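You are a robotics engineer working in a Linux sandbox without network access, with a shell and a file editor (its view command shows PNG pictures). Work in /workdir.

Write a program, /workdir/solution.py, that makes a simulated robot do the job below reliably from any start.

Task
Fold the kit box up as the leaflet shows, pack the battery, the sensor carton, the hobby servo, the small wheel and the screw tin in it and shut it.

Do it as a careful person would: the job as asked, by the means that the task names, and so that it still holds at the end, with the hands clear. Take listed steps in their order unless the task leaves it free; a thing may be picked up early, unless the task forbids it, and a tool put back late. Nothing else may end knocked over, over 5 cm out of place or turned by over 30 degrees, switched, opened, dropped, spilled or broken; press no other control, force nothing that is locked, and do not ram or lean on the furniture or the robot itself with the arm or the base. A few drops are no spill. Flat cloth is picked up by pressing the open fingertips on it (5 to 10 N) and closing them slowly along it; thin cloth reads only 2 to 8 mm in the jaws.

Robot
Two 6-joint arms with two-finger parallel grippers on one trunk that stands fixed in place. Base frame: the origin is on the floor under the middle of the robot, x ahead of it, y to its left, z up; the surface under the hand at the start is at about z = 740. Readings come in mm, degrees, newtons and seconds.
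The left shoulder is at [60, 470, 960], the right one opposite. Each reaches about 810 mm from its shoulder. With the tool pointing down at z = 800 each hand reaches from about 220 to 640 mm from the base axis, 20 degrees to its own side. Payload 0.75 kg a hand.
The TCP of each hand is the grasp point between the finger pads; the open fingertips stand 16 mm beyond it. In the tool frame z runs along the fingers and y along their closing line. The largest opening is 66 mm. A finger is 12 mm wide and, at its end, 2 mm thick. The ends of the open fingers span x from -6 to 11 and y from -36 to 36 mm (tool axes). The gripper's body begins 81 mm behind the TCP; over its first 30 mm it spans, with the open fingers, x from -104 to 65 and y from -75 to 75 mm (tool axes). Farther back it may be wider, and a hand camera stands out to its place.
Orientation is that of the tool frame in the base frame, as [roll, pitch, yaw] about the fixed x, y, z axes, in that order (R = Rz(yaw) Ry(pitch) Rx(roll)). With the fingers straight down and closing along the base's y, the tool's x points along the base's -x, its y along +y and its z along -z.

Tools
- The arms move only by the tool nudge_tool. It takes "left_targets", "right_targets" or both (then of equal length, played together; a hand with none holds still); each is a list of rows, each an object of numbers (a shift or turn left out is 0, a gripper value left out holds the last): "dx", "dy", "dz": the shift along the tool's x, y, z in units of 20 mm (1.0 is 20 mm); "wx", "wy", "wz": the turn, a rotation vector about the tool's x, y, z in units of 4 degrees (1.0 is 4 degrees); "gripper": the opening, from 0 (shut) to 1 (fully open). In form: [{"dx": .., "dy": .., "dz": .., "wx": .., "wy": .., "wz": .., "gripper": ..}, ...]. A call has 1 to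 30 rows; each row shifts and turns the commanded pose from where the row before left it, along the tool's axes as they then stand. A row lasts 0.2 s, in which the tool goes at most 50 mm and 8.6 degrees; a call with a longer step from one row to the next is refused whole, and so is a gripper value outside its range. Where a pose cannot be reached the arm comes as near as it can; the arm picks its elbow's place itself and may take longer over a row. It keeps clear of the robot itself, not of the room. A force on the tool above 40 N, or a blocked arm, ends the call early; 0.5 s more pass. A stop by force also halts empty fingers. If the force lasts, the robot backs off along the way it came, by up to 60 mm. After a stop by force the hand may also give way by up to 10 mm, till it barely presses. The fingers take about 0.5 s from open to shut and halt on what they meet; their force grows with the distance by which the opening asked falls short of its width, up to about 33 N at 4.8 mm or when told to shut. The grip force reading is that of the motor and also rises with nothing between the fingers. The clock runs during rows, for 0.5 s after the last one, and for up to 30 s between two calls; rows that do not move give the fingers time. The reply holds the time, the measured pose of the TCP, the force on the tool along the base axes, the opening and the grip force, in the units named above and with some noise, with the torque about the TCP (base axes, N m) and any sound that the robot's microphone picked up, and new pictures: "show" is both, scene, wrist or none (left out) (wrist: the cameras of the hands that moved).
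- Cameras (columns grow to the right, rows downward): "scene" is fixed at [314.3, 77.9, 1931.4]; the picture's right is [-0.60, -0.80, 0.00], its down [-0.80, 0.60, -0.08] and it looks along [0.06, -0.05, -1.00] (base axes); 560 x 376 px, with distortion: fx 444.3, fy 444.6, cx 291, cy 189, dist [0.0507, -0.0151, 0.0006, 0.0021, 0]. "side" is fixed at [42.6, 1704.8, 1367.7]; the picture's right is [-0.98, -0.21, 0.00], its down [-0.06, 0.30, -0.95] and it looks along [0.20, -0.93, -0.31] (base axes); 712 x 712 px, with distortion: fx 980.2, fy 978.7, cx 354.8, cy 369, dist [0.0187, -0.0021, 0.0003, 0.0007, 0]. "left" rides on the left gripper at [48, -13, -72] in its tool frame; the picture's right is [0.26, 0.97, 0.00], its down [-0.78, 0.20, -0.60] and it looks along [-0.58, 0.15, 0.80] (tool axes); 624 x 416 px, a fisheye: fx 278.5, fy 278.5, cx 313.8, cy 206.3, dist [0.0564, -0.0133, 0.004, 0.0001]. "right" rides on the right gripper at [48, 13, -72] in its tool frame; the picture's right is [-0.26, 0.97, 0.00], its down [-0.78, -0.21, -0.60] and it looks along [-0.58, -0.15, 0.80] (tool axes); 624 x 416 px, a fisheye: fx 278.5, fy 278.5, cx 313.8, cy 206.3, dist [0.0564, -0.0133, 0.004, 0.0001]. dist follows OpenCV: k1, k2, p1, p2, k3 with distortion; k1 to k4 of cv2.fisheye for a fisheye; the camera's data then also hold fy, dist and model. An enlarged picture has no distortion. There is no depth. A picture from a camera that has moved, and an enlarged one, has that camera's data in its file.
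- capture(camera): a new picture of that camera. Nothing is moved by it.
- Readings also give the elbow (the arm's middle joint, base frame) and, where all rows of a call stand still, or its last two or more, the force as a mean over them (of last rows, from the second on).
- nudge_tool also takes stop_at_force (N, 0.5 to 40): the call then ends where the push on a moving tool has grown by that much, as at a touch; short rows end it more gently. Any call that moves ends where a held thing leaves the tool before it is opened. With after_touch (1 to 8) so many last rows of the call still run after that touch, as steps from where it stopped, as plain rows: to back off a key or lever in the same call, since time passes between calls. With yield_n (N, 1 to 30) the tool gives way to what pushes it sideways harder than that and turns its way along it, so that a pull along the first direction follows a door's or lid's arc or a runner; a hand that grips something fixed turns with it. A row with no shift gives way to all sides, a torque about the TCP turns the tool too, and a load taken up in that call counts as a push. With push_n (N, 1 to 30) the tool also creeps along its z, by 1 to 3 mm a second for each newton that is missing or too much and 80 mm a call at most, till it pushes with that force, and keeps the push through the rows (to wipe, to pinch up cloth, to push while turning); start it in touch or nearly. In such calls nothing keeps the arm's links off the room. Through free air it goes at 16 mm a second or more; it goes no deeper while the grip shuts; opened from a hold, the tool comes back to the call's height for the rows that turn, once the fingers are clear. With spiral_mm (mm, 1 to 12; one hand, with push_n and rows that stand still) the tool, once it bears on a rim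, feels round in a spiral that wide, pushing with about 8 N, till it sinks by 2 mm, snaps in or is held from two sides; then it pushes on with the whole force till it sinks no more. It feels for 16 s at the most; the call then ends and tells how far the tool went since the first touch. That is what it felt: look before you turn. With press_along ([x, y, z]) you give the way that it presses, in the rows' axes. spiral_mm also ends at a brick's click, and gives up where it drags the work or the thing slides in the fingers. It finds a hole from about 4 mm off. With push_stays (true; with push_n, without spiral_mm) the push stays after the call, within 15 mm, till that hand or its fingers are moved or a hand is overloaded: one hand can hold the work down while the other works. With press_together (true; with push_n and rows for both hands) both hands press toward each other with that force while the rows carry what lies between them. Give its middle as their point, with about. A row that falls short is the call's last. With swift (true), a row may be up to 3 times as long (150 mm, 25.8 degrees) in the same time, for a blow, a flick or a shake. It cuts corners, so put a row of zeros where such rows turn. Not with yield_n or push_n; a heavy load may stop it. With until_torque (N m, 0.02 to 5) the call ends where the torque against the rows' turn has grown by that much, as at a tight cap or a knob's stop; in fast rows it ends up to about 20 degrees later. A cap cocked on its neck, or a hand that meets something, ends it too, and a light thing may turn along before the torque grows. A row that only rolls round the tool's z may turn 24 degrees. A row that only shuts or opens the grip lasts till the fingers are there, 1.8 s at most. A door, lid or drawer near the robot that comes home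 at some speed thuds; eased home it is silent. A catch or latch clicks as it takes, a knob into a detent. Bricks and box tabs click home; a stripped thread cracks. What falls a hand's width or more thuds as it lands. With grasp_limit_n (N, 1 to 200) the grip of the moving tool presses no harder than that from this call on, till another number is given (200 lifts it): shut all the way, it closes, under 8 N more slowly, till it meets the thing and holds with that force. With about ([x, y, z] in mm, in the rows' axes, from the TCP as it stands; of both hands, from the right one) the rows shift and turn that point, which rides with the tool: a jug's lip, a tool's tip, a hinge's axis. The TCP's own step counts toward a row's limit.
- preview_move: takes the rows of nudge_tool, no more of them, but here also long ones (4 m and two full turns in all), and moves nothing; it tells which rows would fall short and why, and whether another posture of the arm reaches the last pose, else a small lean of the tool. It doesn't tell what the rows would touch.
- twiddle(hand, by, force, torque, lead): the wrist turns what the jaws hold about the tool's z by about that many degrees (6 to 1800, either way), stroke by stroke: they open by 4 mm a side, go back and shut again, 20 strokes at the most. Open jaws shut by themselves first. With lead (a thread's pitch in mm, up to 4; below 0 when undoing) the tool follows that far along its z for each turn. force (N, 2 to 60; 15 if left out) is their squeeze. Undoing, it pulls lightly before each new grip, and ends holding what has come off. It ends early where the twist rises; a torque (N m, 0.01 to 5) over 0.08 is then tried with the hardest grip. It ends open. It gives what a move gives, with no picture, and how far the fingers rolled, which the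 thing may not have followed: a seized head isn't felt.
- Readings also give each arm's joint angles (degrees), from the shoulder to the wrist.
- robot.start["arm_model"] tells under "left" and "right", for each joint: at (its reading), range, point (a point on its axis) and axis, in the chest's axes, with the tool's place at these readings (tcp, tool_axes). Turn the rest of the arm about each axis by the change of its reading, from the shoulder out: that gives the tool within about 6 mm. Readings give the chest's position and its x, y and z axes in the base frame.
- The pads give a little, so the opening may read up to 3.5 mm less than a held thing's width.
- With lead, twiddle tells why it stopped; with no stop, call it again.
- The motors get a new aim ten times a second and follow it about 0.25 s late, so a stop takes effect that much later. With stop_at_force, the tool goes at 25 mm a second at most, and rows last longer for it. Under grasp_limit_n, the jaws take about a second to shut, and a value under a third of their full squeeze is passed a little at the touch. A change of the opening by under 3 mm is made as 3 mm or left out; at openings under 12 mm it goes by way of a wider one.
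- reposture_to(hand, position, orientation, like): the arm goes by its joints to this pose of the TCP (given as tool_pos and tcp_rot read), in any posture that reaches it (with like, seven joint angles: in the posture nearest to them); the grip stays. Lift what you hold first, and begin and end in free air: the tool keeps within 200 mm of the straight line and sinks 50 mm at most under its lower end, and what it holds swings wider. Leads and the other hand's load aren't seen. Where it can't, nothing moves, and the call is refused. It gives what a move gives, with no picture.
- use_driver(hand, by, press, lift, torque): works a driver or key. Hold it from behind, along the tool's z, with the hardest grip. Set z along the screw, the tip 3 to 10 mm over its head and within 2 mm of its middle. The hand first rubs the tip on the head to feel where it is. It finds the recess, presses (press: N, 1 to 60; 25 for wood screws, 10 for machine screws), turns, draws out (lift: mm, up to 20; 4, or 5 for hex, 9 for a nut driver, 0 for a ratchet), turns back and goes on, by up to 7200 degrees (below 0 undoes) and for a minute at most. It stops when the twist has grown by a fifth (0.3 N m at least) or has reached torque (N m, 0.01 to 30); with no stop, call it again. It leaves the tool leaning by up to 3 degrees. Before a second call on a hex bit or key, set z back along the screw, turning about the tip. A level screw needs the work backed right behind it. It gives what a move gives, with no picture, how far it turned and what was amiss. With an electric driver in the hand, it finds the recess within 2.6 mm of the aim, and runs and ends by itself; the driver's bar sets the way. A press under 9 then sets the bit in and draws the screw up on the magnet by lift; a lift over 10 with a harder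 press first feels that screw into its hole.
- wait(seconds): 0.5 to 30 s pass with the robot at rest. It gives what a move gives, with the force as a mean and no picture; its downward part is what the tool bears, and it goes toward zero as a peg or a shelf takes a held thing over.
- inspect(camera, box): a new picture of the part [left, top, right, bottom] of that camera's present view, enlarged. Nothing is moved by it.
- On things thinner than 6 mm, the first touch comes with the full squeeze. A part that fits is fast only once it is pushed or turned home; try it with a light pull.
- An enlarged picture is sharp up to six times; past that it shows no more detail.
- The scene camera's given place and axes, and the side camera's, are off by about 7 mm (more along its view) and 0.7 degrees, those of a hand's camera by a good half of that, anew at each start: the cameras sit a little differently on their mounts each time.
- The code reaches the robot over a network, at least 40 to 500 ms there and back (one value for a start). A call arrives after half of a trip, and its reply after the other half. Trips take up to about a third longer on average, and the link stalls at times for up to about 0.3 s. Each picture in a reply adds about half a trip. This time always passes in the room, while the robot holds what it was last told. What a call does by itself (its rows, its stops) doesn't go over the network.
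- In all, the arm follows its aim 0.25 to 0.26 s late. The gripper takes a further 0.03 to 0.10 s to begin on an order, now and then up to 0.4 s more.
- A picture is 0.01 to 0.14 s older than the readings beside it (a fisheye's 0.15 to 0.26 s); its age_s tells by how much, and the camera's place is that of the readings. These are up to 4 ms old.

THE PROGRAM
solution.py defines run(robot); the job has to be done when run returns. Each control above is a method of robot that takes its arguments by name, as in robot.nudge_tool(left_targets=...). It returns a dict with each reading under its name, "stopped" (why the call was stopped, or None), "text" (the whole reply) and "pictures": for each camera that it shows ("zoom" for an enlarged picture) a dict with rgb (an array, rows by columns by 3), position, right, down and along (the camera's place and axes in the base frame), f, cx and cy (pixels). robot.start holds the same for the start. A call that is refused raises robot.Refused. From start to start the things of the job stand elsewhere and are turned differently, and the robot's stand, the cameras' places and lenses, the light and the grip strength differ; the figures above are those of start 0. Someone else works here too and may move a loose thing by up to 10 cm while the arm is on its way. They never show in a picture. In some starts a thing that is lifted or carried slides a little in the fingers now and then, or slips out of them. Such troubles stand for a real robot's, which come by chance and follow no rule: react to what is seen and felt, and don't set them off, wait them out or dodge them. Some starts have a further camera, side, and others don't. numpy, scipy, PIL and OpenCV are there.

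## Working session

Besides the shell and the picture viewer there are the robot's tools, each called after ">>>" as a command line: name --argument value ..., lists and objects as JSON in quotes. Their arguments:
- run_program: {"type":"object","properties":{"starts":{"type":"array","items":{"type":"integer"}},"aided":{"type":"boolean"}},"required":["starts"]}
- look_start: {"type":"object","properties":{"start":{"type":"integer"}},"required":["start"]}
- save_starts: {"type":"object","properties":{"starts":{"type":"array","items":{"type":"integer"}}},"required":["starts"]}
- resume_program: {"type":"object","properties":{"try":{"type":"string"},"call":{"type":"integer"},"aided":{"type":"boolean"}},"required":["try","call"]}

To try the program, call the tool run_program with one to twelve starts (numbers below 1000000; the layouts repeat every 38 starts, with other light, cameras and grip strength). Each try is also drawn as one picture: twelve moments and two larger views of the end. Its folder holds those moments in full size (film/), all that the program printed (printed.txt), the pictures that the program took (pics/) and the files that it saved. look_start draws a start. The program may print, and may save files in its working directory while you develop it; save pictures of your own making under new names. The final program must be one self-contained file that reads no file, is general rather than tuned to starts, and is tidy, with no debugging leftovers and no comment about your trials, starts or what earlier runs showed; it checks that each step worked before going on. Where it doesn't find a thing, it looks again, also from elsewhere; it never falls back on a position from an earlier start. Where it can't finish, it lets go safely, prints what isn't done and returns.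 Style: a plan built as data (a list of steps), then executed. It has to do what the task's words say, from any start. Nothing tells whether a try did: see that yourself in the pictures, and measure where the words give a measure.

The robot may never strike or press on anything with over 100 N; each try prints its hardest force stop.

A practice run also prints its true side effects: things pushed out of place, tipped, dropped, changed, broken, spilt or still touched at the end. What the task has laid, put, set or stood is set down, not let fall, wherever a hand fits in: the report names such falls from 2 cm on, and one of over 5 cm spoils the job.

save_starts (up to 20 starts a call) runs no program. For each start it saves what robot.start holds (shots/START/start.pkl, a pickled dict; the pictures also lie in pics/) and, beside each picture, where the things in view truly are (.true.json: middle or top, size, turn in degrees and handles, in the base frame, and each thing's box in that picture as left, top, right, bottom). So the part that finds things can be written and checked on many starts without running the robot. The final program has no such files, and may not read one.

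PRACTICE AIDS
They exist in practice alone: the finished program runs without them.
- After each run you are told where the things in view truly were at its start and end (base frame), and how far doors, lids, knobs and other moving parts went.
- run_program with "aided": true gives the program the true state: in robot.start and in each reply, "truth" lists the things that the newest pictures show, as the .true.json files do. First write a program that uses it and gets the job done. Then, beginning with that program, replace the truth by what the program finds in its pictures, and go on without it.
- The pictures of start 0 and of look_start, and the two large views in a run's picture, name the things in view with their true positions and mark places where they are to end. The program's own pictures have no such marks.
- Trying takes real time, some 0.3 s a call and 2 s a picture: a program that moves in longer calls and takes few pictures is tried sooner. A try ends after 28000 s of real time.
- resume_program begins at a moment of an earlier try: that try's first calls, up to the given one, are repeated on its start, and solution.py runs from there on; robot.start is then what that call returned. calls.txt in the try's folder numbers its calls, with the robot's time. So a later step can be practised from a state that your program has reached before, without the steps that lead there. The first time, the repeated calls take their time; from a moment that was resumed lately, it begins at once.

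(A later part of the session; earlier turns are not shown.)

```bash
cd /workdir && cat src/d_box.py src/e_track.py
```

```text
# ---------------------------------------------------------------- the kit box
# Box axes: origin on the table under the floor's middle, y toward the lid, z up.

CARD = 2.8
SIDE, END, EAR, WALL = 91.6, 96.6, 93.2, 53.0
ROLL, LID_END, WING = 156.3, 332.4, 87.0


def mirrored(half):
    return np.array(list(half) + [(-x, y) for x, y in half[::-1]], float)


def make_panels():
    """name: (parent, point on the crease, direction away from it, outline when flat)."""
    panels = {
        'floor': (None, None, None, mirrored([(SIDE, -END), (SIDE, END)])),
        'front': ('floor', (0, -END), (0, -1), mirrored([(92.3, -END - WALL), (92.3, -101.7), (90.8, -END)])),
        'top': ('front', (0, -END - WALL), (0, -1), mirrored([(87.9, -ROLL), (88.3, -END - WALL)])),
        'inner': ('top', (0, -ROLL), (0, -1), mirrored(
            [(33, -206.4), (35.7, -209.4), (65.7, -209.4), (68.5, -206.4), (84.9, -206.4), (87.9, -ROLL)])),
        'back': ('floor', (0, END), (0, 1), mirrored([(90.8, END), (90.8, END + WALL)])),
        'lid': ('back', (0, END + WALL), (0, 1), mirrored([(WING, END + WALL), (WING, LID_END)])),
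        'flap': ('lid', (0, LID_END), (0, 1), mirrored([(81.6, LID_END), (69.7, 375.8)]))}
    ear = np.array([(94.5, EAR), (141.6, EAR), (141.6, 132), (131.5, 152.4), (94.5, 152.4)])
    wall = np.array([(SIDE, -EAR), (143.3, -EAR), (143.3, EAR), (SIDE, EAR)])
    wing = np.array([(WING, 155.8), (95, 157.6), (103, 162.8), (113, 173.4), (122.3, 187.5), (131, 204.8),
                     (131.4, 307.4), (WING, 325)])
    for s in (1, -1):
        panels['side', s] = 'floor', (s * SIDE, 0), (s, 0), (wall * (s, 1))[::s]
        panels['front ear', s] = ('side', s), (0, -EAR), (0, -1), (ear * (s, -1))[::-s]
        panels['back ear', s] = ('side', s), (0, EAR), (0, 1), (ear * (s, 1))[::s]
        panels['wing', s] = 'lid', (s * WING, 0), (s, 0), (wing * (s, 1))[::s]
    return panels


PANELS = make_panels()
SLOTS = [np.array([(x - 18.5, -92), (x - 18.5, -87.2), (x + 18.5, -87.2), (x + 18.5, -92)]) for x in (50.1, -50.1)]


def in_outline(outline, xy):
    """Which of the points lie inside a polygon."""
    a, b = outline[:, None], np.roll(outline, -1, 0)[:, None]
    spans = (a[..., 1] > xy[:, 1]) != (b[..., 1] > xy[:, 1])
    at = a[..., 0] + (xy[:, 1] - a[..., 1]) * (b[..., 0] - a[..., 0]) / (b[..., 1] - a[..., 1] + 1e-9)
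    return (spans & (xy[:, 0] < at)).sum(0) % 2 == 1


def edge_points(outline, step=5.0):
    """Points along an outline with their outward directions."""
    P, N = [], []
    for a, b in zip(outline, np.roll(outline, -1, 0)):
        length = np.linalg.norm(b - a)
        if length > 9:
            t = (b - a) / length
            for s in np.linspace(3, length - 3, max(1, int(length / step))):
                P.append(a + s * t)
                N.append((t[1], -t[0]))
    return np.array(P), np.array(N)


def blank_rim():
    """Points on the upper rim of the flat blank where the table shows beside it."""
    P, N = map(np.vstack, zip(*[edge_points(o) for o in [p[3] for p in PANELS.values()] + SLOTS]))
    free = ~np.any([in_outline(p[3], P + 4 * N) for p in PANELS.values()], 0)
    free |= np.any([in_outline(o, P + N) for o in SLOTS], 0)
    return np.c_[P, np.full(len(P), CARD)][free], np.c_[N, np.zeros(len(N))][free]


RIM, RIM_OUT = blank_rim()


class Box:
    """Where the box lies and how far each crease is folded."""

    def __init__(self, x, y, yaw):
        self.at = vec(x, y, yaw)
        self.fold = {name: 0.0 for name in PANELS}

    @property
    def R(self):
        return rot(Z * self.at[2])

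    @property
    def origin(self):
        return vec(self.at[0], self.at[1], TABLE)

    def point(self, *p):
        return np.asarray(p[0] if len(p) == 1 else p, float) @ self.R.T + self.origin

    def local(self, P):
        return (P - self.origin) @ self.R

    def moved(self, at):
        other = Box(*at)
        other.fold = dict(self.fold)
        return other

    def outlines(self):
        """Each panel's corners as they now stand, in box axes."""
        return [np.c_[panel[3], np.full(len(panel[3]), CARD / 2)] @ R.T + t
                for panel, (R, t) in zip(PANELS.values(), self.frames().values())]

    def frames(self):
        """For each panel the turn and shift from its flat place to its folded one, in box axes."""
        out = {}
        for name, (parent, crease, away, _) in PANELS.items():
            if parent is None:
                out[name] = np.eye(3), np.zeros(3)
                continue
            R, t = out[parent]
            D, pivot = rot(vec(away[1], -away[0], 0) * self.fold[name]), vec(*crease, CARD / 2)
            out[name] = R @ D, R @ (pivot - D @ pivot) + t
        return out


def find_box(view, box, yaws, cell=4.0):
    """Puts the box where its shape best matches what is white in a picture from above; returns the match (0 to 1)."""
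    xs, ys = np.arange(-150, 1000, cell), np.arange(-700, 700, cell)
    grid = np.stack(np.broadcast_arrays(xs[:, None], ys[None], TABLE + CARD), -1)
    uv = view.project(grid)
    rgb, blue = view.sample(view.rgb, uv), view.sample(view.blueness, uv)
    on_top = (grid[..., 0] > 230) & (grid[..., 0] < 700) & (np.abs(grid[..., 1]) < 550) & (rgb.max(2) > 25)
    split = np.mean(np.percentile(blue[on_top], [12, 75]))
    table = (blue > split) & (rgb[..., 2] > rgb[..., 1])
    near = cv2.blur(rgb[..., 2] * table, (61, 61)) / (cv2.blur(table.astype(np.float32), (61, 61)) + 1e-3)
    white = ~table & (rgb.min(2) > .6 * rgb.max(2)) & (rgb.max(2) > near)
    shown = (white.astype(np.float32) - table).astype(np.float32)
    half, best = int(330 / cell), (-np.inf,)
    for yaw in yaws:
        R, shape = rot(Z * yaw)[:2, :2], np.zeros((2 * half + 1,) * 2, np.uint8)
        for outline in box.outlines():
            corners = ((outline[:, :2] - (0, 83)) @ R.T / cell + half)[:, ::-1]
            cv2.fillPoly(shape, [np.round(corners * 16).astype(np.int32)], 1, shift=4)
        ring = cv2.dilate(shape, np.ones((9, 9), np.uint8)) - shape
        core = cv2.erode(shape, np.ones((9, 9), np.uint8))
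        pattern = shape - .8 * core - ring.astype(np.float32)
        score = cv2.matchTemplate(shown, pattern.astype(np.float32), cv2.TM_CCORR) / np.abs(pattern).sum()
        i, j = np.unravel_index(score.argmax(), score.shape)
        if score[i, j] > best[0]:
            best = score[i, j], vec(xs[i + half], ys[j + half]) - R @ (0, 83), yaw
    box.at = vec(*best[1], best[2])
    return best[0]


class Sight:
    """A camera's place in box axes as found from edge points, and how sure it is."""

    def __init__(self, view, box, P, u, n):
        self.view, self.count = view, len(P)
        self.p, self.R = box.local(view.p), box.R.T @ view.R

        def edge(x):
            return ((view.lens((P - self.p - x[:3]) @ (rot(x[3:]) @ self.R)) - u) * n).sum(1)

        J = np.column_stack([edge(e * .01) - edge(e * 0) for e in np.eye(6)]) / .01
        doubt = np.linalg.inv(J.T @ J + 1e-3 * np.eye(6)) + np.diag([.7 ** 2] * 3 + [.2 ** 2] * 3)
        self.weights = np.linalg.cholesky(np.linalg.inv(doubt)).T

    def miss(self, box):
        self.view.place()
        return np.r_[box.local(self.view.p) - self.p, rotvec(box.R.T @ self.view.R @ self.R.T)]


def fit_view(view, box, reaches, spread):
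    """Moves a view until the flat blank's rim lies on the picture's; returns the edge points found."""
    P, N = box.point(RIM), RIM_OUT @ box.R.T
    p0, R0, x = view.p, view.R, np.zeros(6)
    pivot = p0 if view.arm is None else view.arm.fk(view.q)[0]

    def put(x):
        view.p, view.R = pivot + rot(x[3:]) @ (p0 - pivot) + x[:3], rot(x[3:]) @ R0

    def misses(x):
        put(x)
        edge = ((view.project(P[good]) - u[good]) * n[good]).sum(1)
        return np.r_[edge / max(.4, reach / 5), x[:3] / spread[0], x[3:] / spread[1]]

    for reach in reaches:
        guess, n = view.across(P, np.cross(N, Z), N)
        good, u = card_edges(view, guess, n, reach)
        x = least_squares(misses, x, loss='cauchy', x_scale=[1, 1, 1, .3, .3, .3]).x
        put(x)
    good &= np.abs(((view.project(P) - u) * n).sum(1)) < .8
    return Sight(view, box, RIM[good], u[good], n[good])


def calibrate(box, sights):
    """Fits the arms' joint offsets and the blank's place to what the hands' cameras saw of it."""
    arms = list({sight.view.arm: None for sight in sights})
    at0, mounts = box.at.copy(), [arm.mount.copy() for arm in arms]
    spread = np.r_[[1.2, 1.2, 1.2, 2.5, 2.5, 2.5], [.1, .25, .5, .5], [1.5] * 3, [.7] * 3, [.3] * 3]

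    def misses(x):
        box.at = at0 + x[:3]
        for arm, mount, y in zip(arms, mounts, x[3:].reshape(-1, 19)):
            arm.offset, arm.droop, arm.shift, arm.mount = y[:6], np.r_[0, y[6:10], 0], y[10:13], mount + y[13:]
        return np.concatenate([x / np.r_[30, 30, 2, np.tile(spread, len(arms))]]
                              + [sight.weights @ sight.miss(box) for sight in sights])

    fit = least_squares(misses, np.zeros(3 + 19 * len(arms)), loss='soft_l1', f_scale=2, max_nfev=15)
    return np.sqrt(np.mean(misses(fit.x)[len(fit.x):] ** 2))


def panel_rims():
    """Points along every panel's outline, flat: panel's number, place, outward direction, whether it is a cut."""
    index, P, N = [], [], []
    for i, (name, panel) in enumerate(PANELS.items()):
        for outline in [panel[3]] + (SLOTS if name == 'floor' else []):
            p, n = edge_points(outline)
            index, P, N = index + [i] * len(p), P + list(p), N + list(n)
    P, N = np.array(P), np.array(N)
    cut = ~np.any([in_outline(p[3], P + .5 * N) for p in PANELS.values()], 0)
    cut |= np.any([in_outline(o, P + .5 * N) for o in SLOTS], 0)
    return np.array(index), np.c_[P, np.full(len(P), CARD / 2)], np.c_[N, np.zeros(len(N))], cut


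RIM_PANEL, RIM_AT, RIM_AWAY, RIM_CUT = panel_rims()


def placed(box):
    """Turn and shift of every panel in the base frame."""
    R, t = map(np.array, zip(*box.frames().values()))
    return box.R @ R, box.point(t)


def first_hit(frames, eye, rays):
    """How far each ray goes before it meets card, and how squarely that face looks up."""
    best, up = np.full(len(rays), np.inf), np.zeros(len(rays))
    for R, t, panel in zip(*frames, PANELS.values()):
        o, d = (eye - t) @ R, rays @ R
        with np.errstate(divide='ignore', invalid='ignore'):
            far = np.nan_to_num((CARD / 2 - o[2]) / d[:, 2], posinf=-1, neginf=-1)
        hit = (far > 0) & (far < best) & in_outline(panel[3], o[:2] + d[:, :2] * far[:, None])
        best[hit], up[hit] = far[hit], R[2, 2] * np.sign(o[2] - CARD / 2)
    return best, up


def visible_rims(view, box, among=None):
    """The rim points that should show: numbers, flat places, pixels, normals, and the colour that falls there."""
    frames = placed(box)
    k = np.arange(len(RIM_AT)) if among is None else np.flatnonzero(among[RIM_PANEL])
    R, t = frames[0][RIM_PANEL[k]], frames[1][RIM_PANEL[k]]
    mid, away = np.einsum('nij,nj->ni', R, RIM_AT[k]) + t, np.einsum('nij,nj->ni', R, RIM_AWAY[k])
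    facing = (unit(view.p - mid) * R[:, :, 2]).sum(1)
    half = np.sign(facing)[:, None] * CARD / 2
    u, n = view.across(mid + half * R[:, :, 2], np.cross(away, R[:, :, 2]), away)
    keep = view.inside(u) & (np.abs(facing) > .12) & (unit(mid - view.p) @ view.R[:, 2] > .2)
    if not keep.any():
        return None
    k, R, mid, facing, half, u, n = (a[keep] for a in (k, R, mid, facing, half, u, n))
    far, lit = np.linalg.norm(mid - view.p, axis=1), R[:, 2, 2] * np.sign(facing) > .5
    cut_face = (((view.project(mid - half * R[:, :, 2]) - u) * n).sum(1) * RIM_CUT[k]).clip(0)
    clear = first_hit(frames, view.p, view.rays(u - 3 * n))[0] > far - 3 - 2 / np.abs(facing) - far * .015
    behind, up = first_hit(frames, view.p, view.rays(u + (2.5 + cut_face)[:, None] * n))
    table = np.isinf(behind)
    shows = table | np.where(lit, cut_face > 1.2, RIM_CUT[k] & (up > .8))
    good = clear & shows & (view.sample(view.hidden, u) < .5)
    if not good.any():
        return None
    outer = ~lit & (cut_face > 0)
    flat = RIM_AT[k] + np.where(outer[:, None], -half, half) * Z
    colour = np.where(lit[:, None], X, np.where(table[:, None], X - Z, -X))
    return [a[good] for a in (k, flat, u + (outer * cut_face)[:, None] * n, n, colour)]


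def colour_edges(view, u, n, colour, reach):
    """Looks across each point for the nearest strong fall of its colour."""
    s = np.arange(-reach - 3, reach + 3.1, .5)
    uv = u[:, None] + s[None, :, None] * n[:, None]
    rgb, hidden = view.sample(view.rgb, uv), view.sample(view.hidden, uv)
    signal, level = (rgb * colour[:, None]).sum(2), (rgb[..., 0] + rgb[..., 2]) / 2
    i, k = np.arange(6, len(s) - 6), np.arange(len(u))
    before, step, after = (signal[:, i - 2 + d] - signal[:, i + 2 + d] for d in (-1, 0, 1))
    share = step / (level[:, i] + 15)
    good = (share > .11) & (step >= before) & (step >= after) & (hidden[:, i] < .5) & view.inside(uv[:, i])
    score = np.where(good, np.log(share.clip(.01, .3)) - np.abs(s[i]) / reach, -9)
    j = score.argmax(1)
    a, b, c = before[k, j], step[k, j], after[k, j]
    off = s[i[j]] + .25 * (c - a) / np.maximum(2 * b - a - c, 1e-3)
    return score[k, j] > -9, u + off[:, None] * n


def carried_by(name):
    """Which panels turn with this crease."""
    def hangs(panel):
        return panel == name or panel != 'floor' and hangs(PANELS[panel][0])
    return np.array([hangs(panel) for panel in PANELS])


def scan(box, view, folds):
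    """Folds the box in that of these ways which the picture bears out best; returns its score."""
    scores, among = [], np.any([carried_by(name) for name in folds[0]], 0)
    for fold in folds:
        box.fold.update(fold)
        rims = visible_rims(view, box, among)
        met = colour_edges(view, *rims[2:], 3.5)[0] if rims else np.zeros(0)
        scores.append(1.5 * met.sum() - .5 * len(met))
    box.fold.update(folds[np.argmax(scores)])
    return max(scores)


def track(box, view, creases=(), reaches=(24, 14, 8, 4, 2.5)):
    """Fits the box's place and these creases to a picture; returns the share of rim met, across or along the box."""
    at0, fold0, p0, R0 = box.at.copy(), [box.fold[c] for c in creases], view.p, view.R
    spread = np.r_[20, 20, 5, .5, .5, .5, .2, .2, .2, np.full(len(creases), 20)]
    x = np.zeros(len(spread))

    def edges(x):
        box.at, view.p, view.R = at0 + x[:3], p0 + x[3:6], rot(x[6:9]) @ R0
        box.fold.update(zip(creases, fold0 + x[9:]))
        R, t = (a[RIM_PANEL[k]] for a in placed(box))
        return ((view.project(np.einsum('nij,nj->ni', R, flat) + t) - u) * n).sum(1)

    for reach in reaches:
        rims = visible_rims(view, box)
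        if not rims:
            return 0
        k, flat, guess, n, colour = rims
        good, u = colour_edges(view, guess, n, colour, reach)
        x = least_squares(lambda x: np.r_[edges(x)[good] / max(.7, reach / 5), 3 * x / spread], x,
                          loss='cauchy', x_scale=np.minimum(spread, 1), max_nfev=8).x
        met = good & (np.abs(edges(x)) < 2)
    across = np.abs(RIM_AWAY[k, 0]) > .7
    return min((met[kind].sum() + 3) / (kind.sum() + 6) for kind in (across, ~across))
```

```bash
cd /workdir && cat dev/harness.py dev/build.sh dev/x1.py dev/mont.py dev/util.py dev/off.py; cat dev/fake.py dev/fakeall.sh
```

```text
# ================================================================ dev harness (not in the final program)
import json, pickle, time, os, traceback
from PIL import Image
np.set_printoptions(precision=1, suppress=True, linewidth=200)
_out = open('out.txt', 'w')
def say(*a): print(*a, file=_out, flush=True)
NAMES = {'front': 'front wall', 'top': 'wall top', 'inner': 'inner wall', 'back': 'back wall', 'lid': 'lid', 'flap': 'lid flap'}
for _s, _w in ((1, 'right'), (-1, 'left')):
    NAMES.update({('side', _s): _w + ' side', ('front ear', _s): _w + ' front ear', ('back ear', _s): _w + ' back ear', ('wing', _s): _w + ' lid wing'})
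def short(name): return name if isinstance(name, str) else ('R' if name[1] > 0 else 'L') + ''.join(w[0] for w in name[0].split())
class Spy:
    def __init__(s, robot, n=0):
        s._r = robot; s.start = robot.start; s.Refused = robot.Refused; s.n = n; s.truth = {}; s.fresh = set(); s.log = open('log.jsonl', 'w'); s.note(robot.start); s.last = robot.start; s.tag = ''; s.peak = 0
    def note(s, r):
        if r.get('truth'):
            s.fresh = {t['name'] for t in r['truth']}
            s.truth.update({t['name']: t for t in r['truth']})
    def __getattr__(s, name):
        def f(**k):
            s.n += 1
            try: r = getattr(s._r, name)(**k)
            except s.Refused as e:
                say(s.n, 'REFUSED', name, e); raise
            s.note(r)
            if 'clock' in r: s.last = r
            d = {a: b for a, b in r.items() if a not in ('pictures', 'text')}
            d['n'] = s.n; d['call'] = name; d['tag'] = s.tag; d['pics'] = list(r.get('pictures') or [])
            if not d['pics']: d.pop('truth', None)
            s.log.write(json.dumps(d, default=str) + '\n'); s.log.flush()
            odd = {a: b for a, b in d.items() if not a.startswith(('left_', 'right_', 'chest', 'clock', 'truth', 'n', 'call', 'tag', 'pics', 'stop')) and 'joints allow' not in a and b and name not in ('inspect', 'capture')}
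            if odd: say(s.n, '!!', str(odd)[:200])
            return r
        return f
    def true(s, c):
        n = 'kit box ' + NAMES[c]; return '%.0f' % s.truth[n]['now'] if n in s.fresh else '?'
    def folds(s): return ' '.join('%s=%s' % (short(c), s.true(c)) for c in NAMES if s.true(c) not in ('?', '0', '-0'))
def pack(o):
    t = type(o).__name__
    if t == 'Arm': return ('@arm', o.name)
    if t == 'Hands': return ('@hands', {a.name: dict(a.__dict__) for a in o.arms}, o.clicks)
    if t == 'Item': return ('@item', o.name, o.at, o.score)
    if t in ('Box', 'View'): return ('@' + t, {k: pack(v) for k, v in o.__dict__.items() if k not in ('rgb', 'red', 'blueness', 'hidden')})
    if isinstance(o, dict): return {pack(k): pack(v) for k, v in o.items()}
    if isinstance(o, (list, tuple)): return type(o)(pack(v) for v in o)
    return o
def save(job, i):
    spy = job.hands.robot
    pickle.dump((spy.n, i, spy.truth, {k: pack(v) for k, v in job.__dict__.items()}), open('ck_%d.pkl' % spy.n, 'wb'))
def load(robot, path):
    n, i, truth, d = pickle.load(open('/workdir/runs/' + path, 'rb'))
    spy = Spy(robot, n); spy.truth = {**truth, **spy.truth}
    hands = Hands.__new__(Hands); hands.robot = spy; hands.reply = robot.start; hands.clicks = d['hands'][2]
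    for name, a in d['hands'][1].items():
        arm = Arm.__new__(Arm); arm.__dict__.update(a); setattr(hands, name, arm)
    hands.arms = hands.left, hands.right
    def un(o):
        if isinstance(o, tuple) and o and isinstance(o[0], str) and o[0].startswith('@'):
            if o[0] == '@arm': return getattr(hands, o[1])
            if o[0] == '@hands': return hands
            if o[0] == '@item':
                x, = [it for it in make_items() if it.name == o[1]]; x.at, x.score = o[2:]; return x
            c = globals()[o[0][1:]]; x = c.__new__(c); x.__dict__.update({k: un(v) for k, v in o[1].items()}); return x
        if isinstance(o, dict): return {un(k): un(v) for k, v in o.items()}
        if isinstance(o, (list, tuple)): return type(o)(un(v) for v in o)
        return o
    job = Dev.__new__(Dev); job.__dict__.update({k: un(v) for k, v in d.items()})
    return job, i
def overlay(view, box, name):
    im = cv2.resize((255 * (view.rgb / 255) ** .7).astype('u1'), None, fx=1.5, fy=1.5, interpolation=cv2.INTER_LINEAR)
    rims = visible_rims(view, box)
    if rims:
        good, e = colour_edges(view, *rims[2:], 2.5)
        for a, b, g in zip(rims[2], e, good): cv2.circle(im, tuple(int(c) for c in np.round((a * 1.5 + .25) * 4)), 6, (0, 255, 0) if g and np.linalg.norm(a - b) < 2 else (255, 0, 0), -1, cv2.LINE_AA, 2)
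    Image.fromarray(im).save(name, quality=85)
_track = track; _shares = []
def track(*a, **k):
    r = _track(*a, **k); _shares.append(r); return r
_seen = [None]
class Dev(Job):
    def view(s, arm, way=None, height=110):
        v = _seen[0] = super().view(arm, way, height); spy = s.hands.robot
        pickle.dump((pack(s.box), [(pack(v), cv2.imencode('.png', v.rgb.astype('u1'))[1])], None, spy.truth, spy.fresh), open('v%03d.pkl' % spy.n, 'wb'))
        return v
    def look(s, arm, way=None, creases=(), folds=None, height=110):
        spy = s.hands.robot; _shares.clear(); score = -99; _seen[0] = None
        try:
            score = super().look(arm, way, creases, folds, height); return score
        finally:
            if _seen[0]:
                t = spy.truth.get('kit box'); b = s.box
                say(spy.n, ' look', arm.name[0], b.at, 'err', np.r_[b.at[:2] - t['centre'][:2], wrap(b.at[2] - t['yaw'])] if t else '', 'share %.2f/%d' % (_shares[-1], len(_shares)), 's%.0f' % score if folds else '', ' '.join('%s=%.0f(%s)' % (short(c), b.fold[c], spy.true(c)) for c in creases), '|', spy.folds() if len(creases) else '')
                overlay(_seen[0], b, 'o%03d.jpg' % spy.n)
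    def tell(s, tag):
        b = s.box
        say(s.hands.robot.n, '  ', tag, ' | '.join('%s %s F%s w%.0f' % (a.name[0], b.local(a.tip()).round().astype(int), (a.force @ b.R).round().astype(int), a.width) for a in s.hands.arms))
    def move(s, arm, ways, height=None, **k):
        try: super().move(arm, ways, height, **k)
        finally:
            if arm.push.any() or k.get('grasp_limit_n'): s.tell('miss %s' % ((arm.tip() - arm.goal[0]) @ s.box.R))
            if PEEK and height is None: s.peek('m', *PEEK)
    def items_now(s, items):
        T = s.hands.robot.truth
        for it in items:
            say(s.hands.robot.n, ' item', it.name, it.at, '%.2f' % it.score, 'true', T[it.name]['centre'] if it.name in T else None, T[it.name]['yaw'] if it.name in T else None)
    def search(s, items, scene): super().search(items, scene); s.items_now(items)
    def spot(s, item): arm = super().spot(item); s.items_now([item]); return arm
    def overview(s):
        v = super().overview(); Image.fromarray(v.rgb.astype('u1')).save('s%03d.jpg' % s.hands.robot.n); return v
    def let_go(s):
        s.peek('trouble'); super().let_go()
    def peek(s, tag, at=(0, 30, 25), half=220):
        spy = s.hands.robot
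        if not spy.truth: return
        cam = 'side' if 'side' in FIXED else 'scene'
        v = FIXED[cam]; P = s.box.point(at); u = v.project(P); k = half * v.f[0] / np.linalg.norm(P - v.p); W, H = v.size
        box = [int(max(0, u[0] - k)), int(max(0, u[1] - k * H / W)), int(min(W, u[0] + k)), int(min(H, u[1] + k * H / W))]
        if box[2] - box[0] < 20 or box[3] - box[1] < 20: return
        im = spy.inspect(camera=cam, box=box)['pictures']['zoom']['rgb']
        Image.fromarray((255 * (im / 255.) ** .7).astype('u1')).save('p%03d_%s.jpg' % (spy.n, tag), quality=90)
        say(spy.n, '  peek', tag, spy.folds())
FIXED = {}
PEEK = None
def run(robot):
    if RESUME:
        job, first = load(robot, RESUME); FIXED.update(pickle.load(open('/workdir/runs/' + RESUME.split('/')[0] + '/fixed.pkl', 'rb')))
        for c, d in FIXED.items(): FIXED[c] = View.__new__(View); FIXED[c].__dict__.update(d[1])
    else:
        job, first = Dev(Spy(robot)), 0; FIXED.update({c: View(p) for c, p in robot.start['pictures'].items() if c in ('scene', 'side')})
    pickle.dump(pack(FIXED), open('fixed.pkl', 'wb'))
    spy = job.hands.robot
    try:
        for i, (label, step, *args) in list(enumerate(PLAN))[first:LAST]:
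            save(job, i); spy.tag = label; say(spy.n, '== %d %s t=%.0f' % (i, label, spy.last['clock']))
            def logged(job, *args):
                try: getattr(job, step.__name__)(*args)
                except Failed as e:
                    say(spy.n, 'TROUBLE', e, [f.name for f in traceback.extract_tb(e.__traceback__)][1:]); job.tell('at'); raise
            if not attempt(job, label, logged, *args):
                say(spy.n, 'GAVE UP', label); return
        save(job, i + 1); job.let_go(); say(spy.n, 'DONE t=%.0f' % spy.last['clock'])
    except Exception:
        say('CRASH', traceback.format_exc())
#!/bin/bash
# usage: build.sh [RESUME ck path or -] [LAST step] [extra files]   (dev build);  build.sh final
cd /workdir
if [ "$1" = final ]; then cat src/[a-h]_*.py > solution.py
else r=${1:--}; { cat src/[a-h]_*.py dev/harness.py "${@:3}"; [ "$r" = - ] && echo "RESUME = None" || echo "RESUME = '$r'"; echo "LAST = ${2:-99}"; } > solution.py; fi
python3 -m py_compile solution.py
def fold_side(s, which):
    F, K, box = s.front, s.rear, s.box
    sg = which * s.near; name = ('side', sg)
    for G, P, N, fast, y in SETS:
        cut = lambda: Cut(box, (sg * SIDE, y), (sg, 0), (0, -1), 15)
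        def gauge():
            w = cut().way(8, 105, 0, 0); w.p = w.p + cut().camera * 20
            return s.gauge(F, name, np.arange(0, 60, 4.), [w])
        gauge(); at0 = box.at.copy()
        s.hold_floor(K, 52 + (y + 50), -32 * sg)
        c = cut(); width = 51.7
        s.move(F, pinch_ways(c, width, 0, 32)[0], 60, step=15)
        u, z = c.finger(F, -1)
        swing = pinch_ways(c, width, 0, 32, -u)[1]
        for w in swing[:3]: w.push = c.v(-P, -N)
        swing[2].push = c.v(-P - 2, -N + 2)
        swing[2].dwell = 2
        swing[1].step, swing[2].step = (6, 10) if fast else (3, 5)
        s.move(F, swing[:3], step=15, grasp_limit_n=G)
        top = c.finger(F, -1), F.width, s.hands.reply[F.name + '_gripper_force']
        s.move(F, swing[3:], step=15)
        F.nudge = F.nudge + Z * (CARD - z)
        a = gauge()
        say('RESULT', (G, P, N, fast, y), 'landed %.1f %.1f' % (u, z), 'top', top, 'rest %.0f' % a, 'moved', box.at - at0)
        if a > 1.5:
            p, R = box.point(sg * (SIDE + 40), y, CARD), cut().R(0)
            s.move(F, [touching(p + Z * 25, R), touching(p + Z * 3, R, step=5), touching(p, R, 8, step=1.5, dwell=30), touching(p + Z * 3, R, step=1)], 60)
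        box.fold[name] = 0
Dev.fold_side = fold_side
SETS = [(10, 4, 29, 1, -50), (12, 0, 27, 1, -50), (12, 3, 31, 1, -50), (10, 4, 29, 0, -50), (9, 2, 29, 1, -50), (14, 0, 32, 1, -50)]
import sys,glob,os
from PIL import Image, ImageDraw
def mont(files,out,cols=3,w=560,labels=None):
    ims=[f if not isinstance(f,str) else Image.open(f).convert('RGB') for f in files]
    ims=[i.resize((w,int(i.height*w/i.width)),Image.LANCZOS) for i in ims]
    h=max(i.height for i in ims); rows=(len(ims)+cols-1)//cols
    W=Image.new('RGB',(w*cols,h*rows))
    d=ImageDraw.Draw(W)
    for j,i in enumerate(ims):
        W.paste(i,(w*(j%cols),h*(j//cols)))
        t=labels[j] if labels else (os.path.basename(files[j]) if isinstance(files[j],str) else str(j))
        d.text((w*(j%cols)+3,h*(j//cols)+2),t,fill=(255,255,0))
    W.save(out)
if __name__=='__main__':
    cols=int(sys.argv[1]); w=int(sys.argv[2]); mont(sys.argv[3:],'/workdir/tmp/a.png',cols,w)
import json,numpy as np,cv2,glob,pickle,os
from PIL import Image
np.set_printoptions(precision=1,suppress=True,linewidth=200)
def load(f):
    f=f.replace('.png','')
    p=json.load(open(f+'.json'))
    p={k:(np.array(v,float) if isinstance(v,list) else v) for k,v in p.items()}
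    p['rgb']=np.array(Image.open(f+'.png').convert('RGB')); return p
def truth(i):
    T={}
    for f in glob.glob(f'/workdir/shots/{i}/pics/*.true.json'):
        for t in json.load(open(f))['things']: T[t['name']]=t
    return T
def last(): return sorted(glob.glob('/workdir/runs/*'),key=lambda s:int(os.path.basename(s).split('_')[0]))[-1]
import sys, pickle, glob, json, os, time, numpy as np, cv2
sys.path.insert(0, '/workdir/dev'); import util
for f in sorted(glob.glob('/workdir/src/[a-f]_*.py')): exec(open(f).read())
np.set_printoptions(precision=1, suppress=True, linewidth=200)
def hand_shots():
    for f in sorted(glob.glob('/workdir/runs/054_*/k*.pkl')):
        pic, v, T = pickle.load(open(f, 'rb'))
        if v is None: continue
        view = View(pic); view.p, view.R = v[1]['p'], v[1]['R']
        yield f, view, os.path.basename(f)[5:-4].replace('_', ' '), T
NAMES = {'front': 'front wall', 'top': 'wall top', 'inner': 'inner wall', 'back': 'back wall', 'lid': 'lid', 'flap': 'lid flap'}
for s, w in ((1, 'right'), (-1, 'left')):
    NAMES.update({('side', s): w + ' side', ('front ear', s): w + ' front ear', ('back ear', s): w + ' back ear', ('wing', s): w + ' lid wing'})
def saved(f):
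    b, views, creases, T, fresh = pickle.load(open(f, 'rb'))
    box = Box(0, 0, 0); box.__dict__.update(b[1]); out = []
    for d, rgb in views:
        if rgb.ndim < 3: rgb = cv2.imdecode(rgb, 1)
        d = d[1]; pic = dict(position=d['p'], right=d['R'][:, 0], down=d['R'][:, 1], along=d['R'][:, 2], f=d['f'][0], fy=d['f'][1], cx=d['c'][0], cy=d['c'][1], model=d['model'], dist=d['k'], rgb=rgb)
        v = View(pic); v.rgb = rgb.astype(np.float32); v.red = v.rgb[..., 0].copy(); out.append(v)
    true = {k: T['kit box ' + n]['now'] for k, n in NAMES.items() if 'kit box ' + n in fresh}
    return box, out, creases, true, T
def overlay(view, box):
    from PIL import Image
    im = cv2.resize((255 * (view.rgb / 255) ** .7).astype('u1'), None, fx=2, fy=2, interpolation=cv2.INTER_LINEAR)
    rims = visible_rims(view, box)
    if rims:
        good, e = colour_edges(view, *rims[2:], 2.5)
        for a, b, g in zip(rims[2], e, good): cv2.circle(im, tuple(int(c) for c in np.round((a * 2 + .5) * 4)), 7, (0, 255, 0) if g and np.linalg.norm(a - b) < 1.5 else (255, 0, 0), -1, cv2.LINE_AA, 2)
    return Image.fromarray(im)
def short(name): return name if isinstance(name, str) else ('R' if name[1] > 0 else 'L') + name[0].replace(' ', '_')
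# kinematic check of the whole plan on the 38 layouts: reach, joint limits, gaps between the hands, hands vs items
exec(open('/workdir/dev/off.py').read())
for f in sorted(glob.glob('/workdir/src/[g-h]_*.py')): exec(open(f).read())
src = open('/workdir/dev/fold2.py').read(); exec(src[:src.index('class Cut')])
import traceback
def links(arm, q):
    p, R, P, A = arm.chain(q); return np.vstack([P[2] + np.outer(np.linspace(0, 1, 8), P[4] - P[2])]), p, R
class FakeHands(Hands):
    def __init__(s, robot): super().__init__(robot); s.worst = {}; s.tag = ''; s.t = 0; s.job = None
    def note(s, key, v, lim):
        if v < lim:
            k = (s.tag, key); s.worst[k] = min(s.worst.get(k, 1e9), v)
            if os.environ.get('V'): print('   ', s.tag, key, int(v), *[(a.name[0], s.job.box.local(a.tip()).astype(int), (a.pose()[1][:, 0] @ s.job.box.R).round(1)) for a in s.arms])
    def call(s, tool, **k):
        s.t += k.get('seconds', 0) + .5
    def swing(s, arm, p, R, like):
        q = arm.ik(p, R, like)
        if q is None or not arm.allowed(q): raise Failed('swing')
        arm.q = q; arm.goal = p, R; arm.push = np.zeros(3); s.t += 3
    def play(s, tracks, **k):
        n = max(map(len, tracks.values())); s.t += n * .2 + .9 * np.ceil(n / 30)
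        for i in range(n):
            for arm, tr in tracks.items():
                arm.q, arm.grip, arm.push = tr[min(i, len(tr) - 1)]; arm.width = arm.grip
                if arm.grip == 0 and s.job.gripped.get(arm): arm.width = s.job.gripped[arm]
                elif arm.grip: s.job.gripped.pop(arm, None)
                s.note(arm.name + ' q5', arm.q[4], 12); s.note(arm.name + ' q3', arm.q[2], 24)
            if i % 2 and i < n - 1: continue
            (fa, pa, Ra), (fb, pb, Rb) = links(s.left, s.left.q), links(s.right, s.right.q)
            if np.linalg.norm(pa - pb) < 450:
                A = hand_points(s.left, pa, Ra, s.left.width); B = hand_points(s.right, pb, Rb, s.right.width)
                s.note('gap', min(hand_gap(s.left, pa, Ra, s.left.width, B), hand_gap(s.right, pb, Rb, s.right.width, A), hand_gap(s.left, pa, Ra, 0, fb, False) - 25, hand_gap(s.right, pb, Rb, 0, fa, False) - 25), 15)
            for arm in tracks:
                p, R = arm.pose()
                if p[2] < TABLE + 26:
                    for it in s.job.items.values():
                        if it.name not in s.tag and 'room' not in s.tag and 'pack' not in s.tag and 'shut' not in s.tag: s.note('item ' + it.name, min(np.linalg.norm((p + e * R[:, 1] * arm.width / 2 - it.at)[:2]) for e in (1, -1)) - it.radius, 10)
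class FakeJob(Job):
    def __init__(s, robot, T):
        super().__init__(robot); s.hands = FakeHands(robot); s.hands.job = s; s.T = T; s.gripped = {}; s.log = []
    def view(s, arm, way=None, height=110):
        if way is not None: s.move(arm, arm.eased(Way(way.p, way.R, OPENING, dwell=1)), height)
    def look(s, arm, way=None, creases=(), folds=None, height=110):
        s.view(arm, way, height); return 20
    def survey(s):
        b = s.T['kit box']; s.box.at = vec(*b['centre'][:2], b['yaw'])
        s.near = 1 if cosd(s.box.at[2]) < 0 else -1; s.front, s.rear = s.hands.arms[::s.near]; s.work_x = np.clip(s.box.point(0, 83, 0)[0], 372, 410)
        s.table = Plan(View(s.hands.robot.start['pictures']['scene']), *TOP, 10., 0).maps['table'] > .6
        xs = np.flatnonzero(s.table[:, 20:-20].sum(1) > 12); s.table[xs[0]:xs[0] + 38, 8:-12] = True; s.log.append('x %d edge %d' % (s.work_x, xs[0] * 10 - 150))
        for n, it in s.items.items():
            t = s.T[n]; it.at = vec(*t['centre'][:2], t['yaw'] + 90 * (n == 'hobby servo')); it.find = lambda *a, it=it: (it.at.copy(), 1.)
        s.hands.move({arm: arm.route(Way(vec(300, arm.side * 380, 990), aim(-Z, -X), OPENING), 150) for arm in s.hands.arms})
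    def free_place(s, item, arm, k):
        p = super().free_place(item, arm, k); s.log.append('%s %s->%s' % (item.name.split()[-1], item.at[:2].astype(int), p[:2].astype(int))); return p
    def move(s, arm, ways, height=None, **k):
        if k.get('grasp_limit_n') == 25: s.gripped[arm] = s.cur.width - 1
        if isinstance(ways, list) and any(abs(w.push[2] + 24) < .1 for w in ways) and 'inner' in s.hands.tag: s.hands.clicks += 2
        super().move(arm, ways, height, **k)
    def grasp(s, item): s.cur = item; return super().grasp(item)
class R_: Refused = KeyError
for i in ([int(a) for a in sys.argv[1:]] or range(38)):
    r = R_(); r.start = pickle.load(open(f'/workdir/shots/{i}/start.pkl', 'rb')); job = FakeJob(r, util.truth(i)); times = []
    try:
        for label, step, *args in PLAN:
            job.hands.tag = label; t = job.hands.t; getattr(job, step.__name__)(*args); times.append(int(job.hands.t - t))
    except Failed as e: print(i, 'FAILED', label, e, [l.lineno for l in traceback.extract_tb(e.__traceback__)])
    print(i, '%ds' % job.hands.t, '; '.join(job.log), '||', '; '.join('%s: %s %.0f' % (*k, v) for k, v in job.hands.worst.items()), flush=True)
    if len(sys.argv) == 2: print(times)
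cd /workdir; (python3 dev/fake.py $(seq 0 2 37) > tmp/f0.txt & python3 dev/fake.py $(seq 1 2 37) > tmp/f1.txt; wait); grep -h FAILED tmp/f[01].txt | cut -c1-200; cat tmp/f[01].txt | grep -v FAILED | sed 's/.*|| //' | tr ';' '\n' | sed 's/^ //' | sort | uniq -c; echo moves $(cat tmp/f[01].txt | grep -o -- '->' | wc -l)
```

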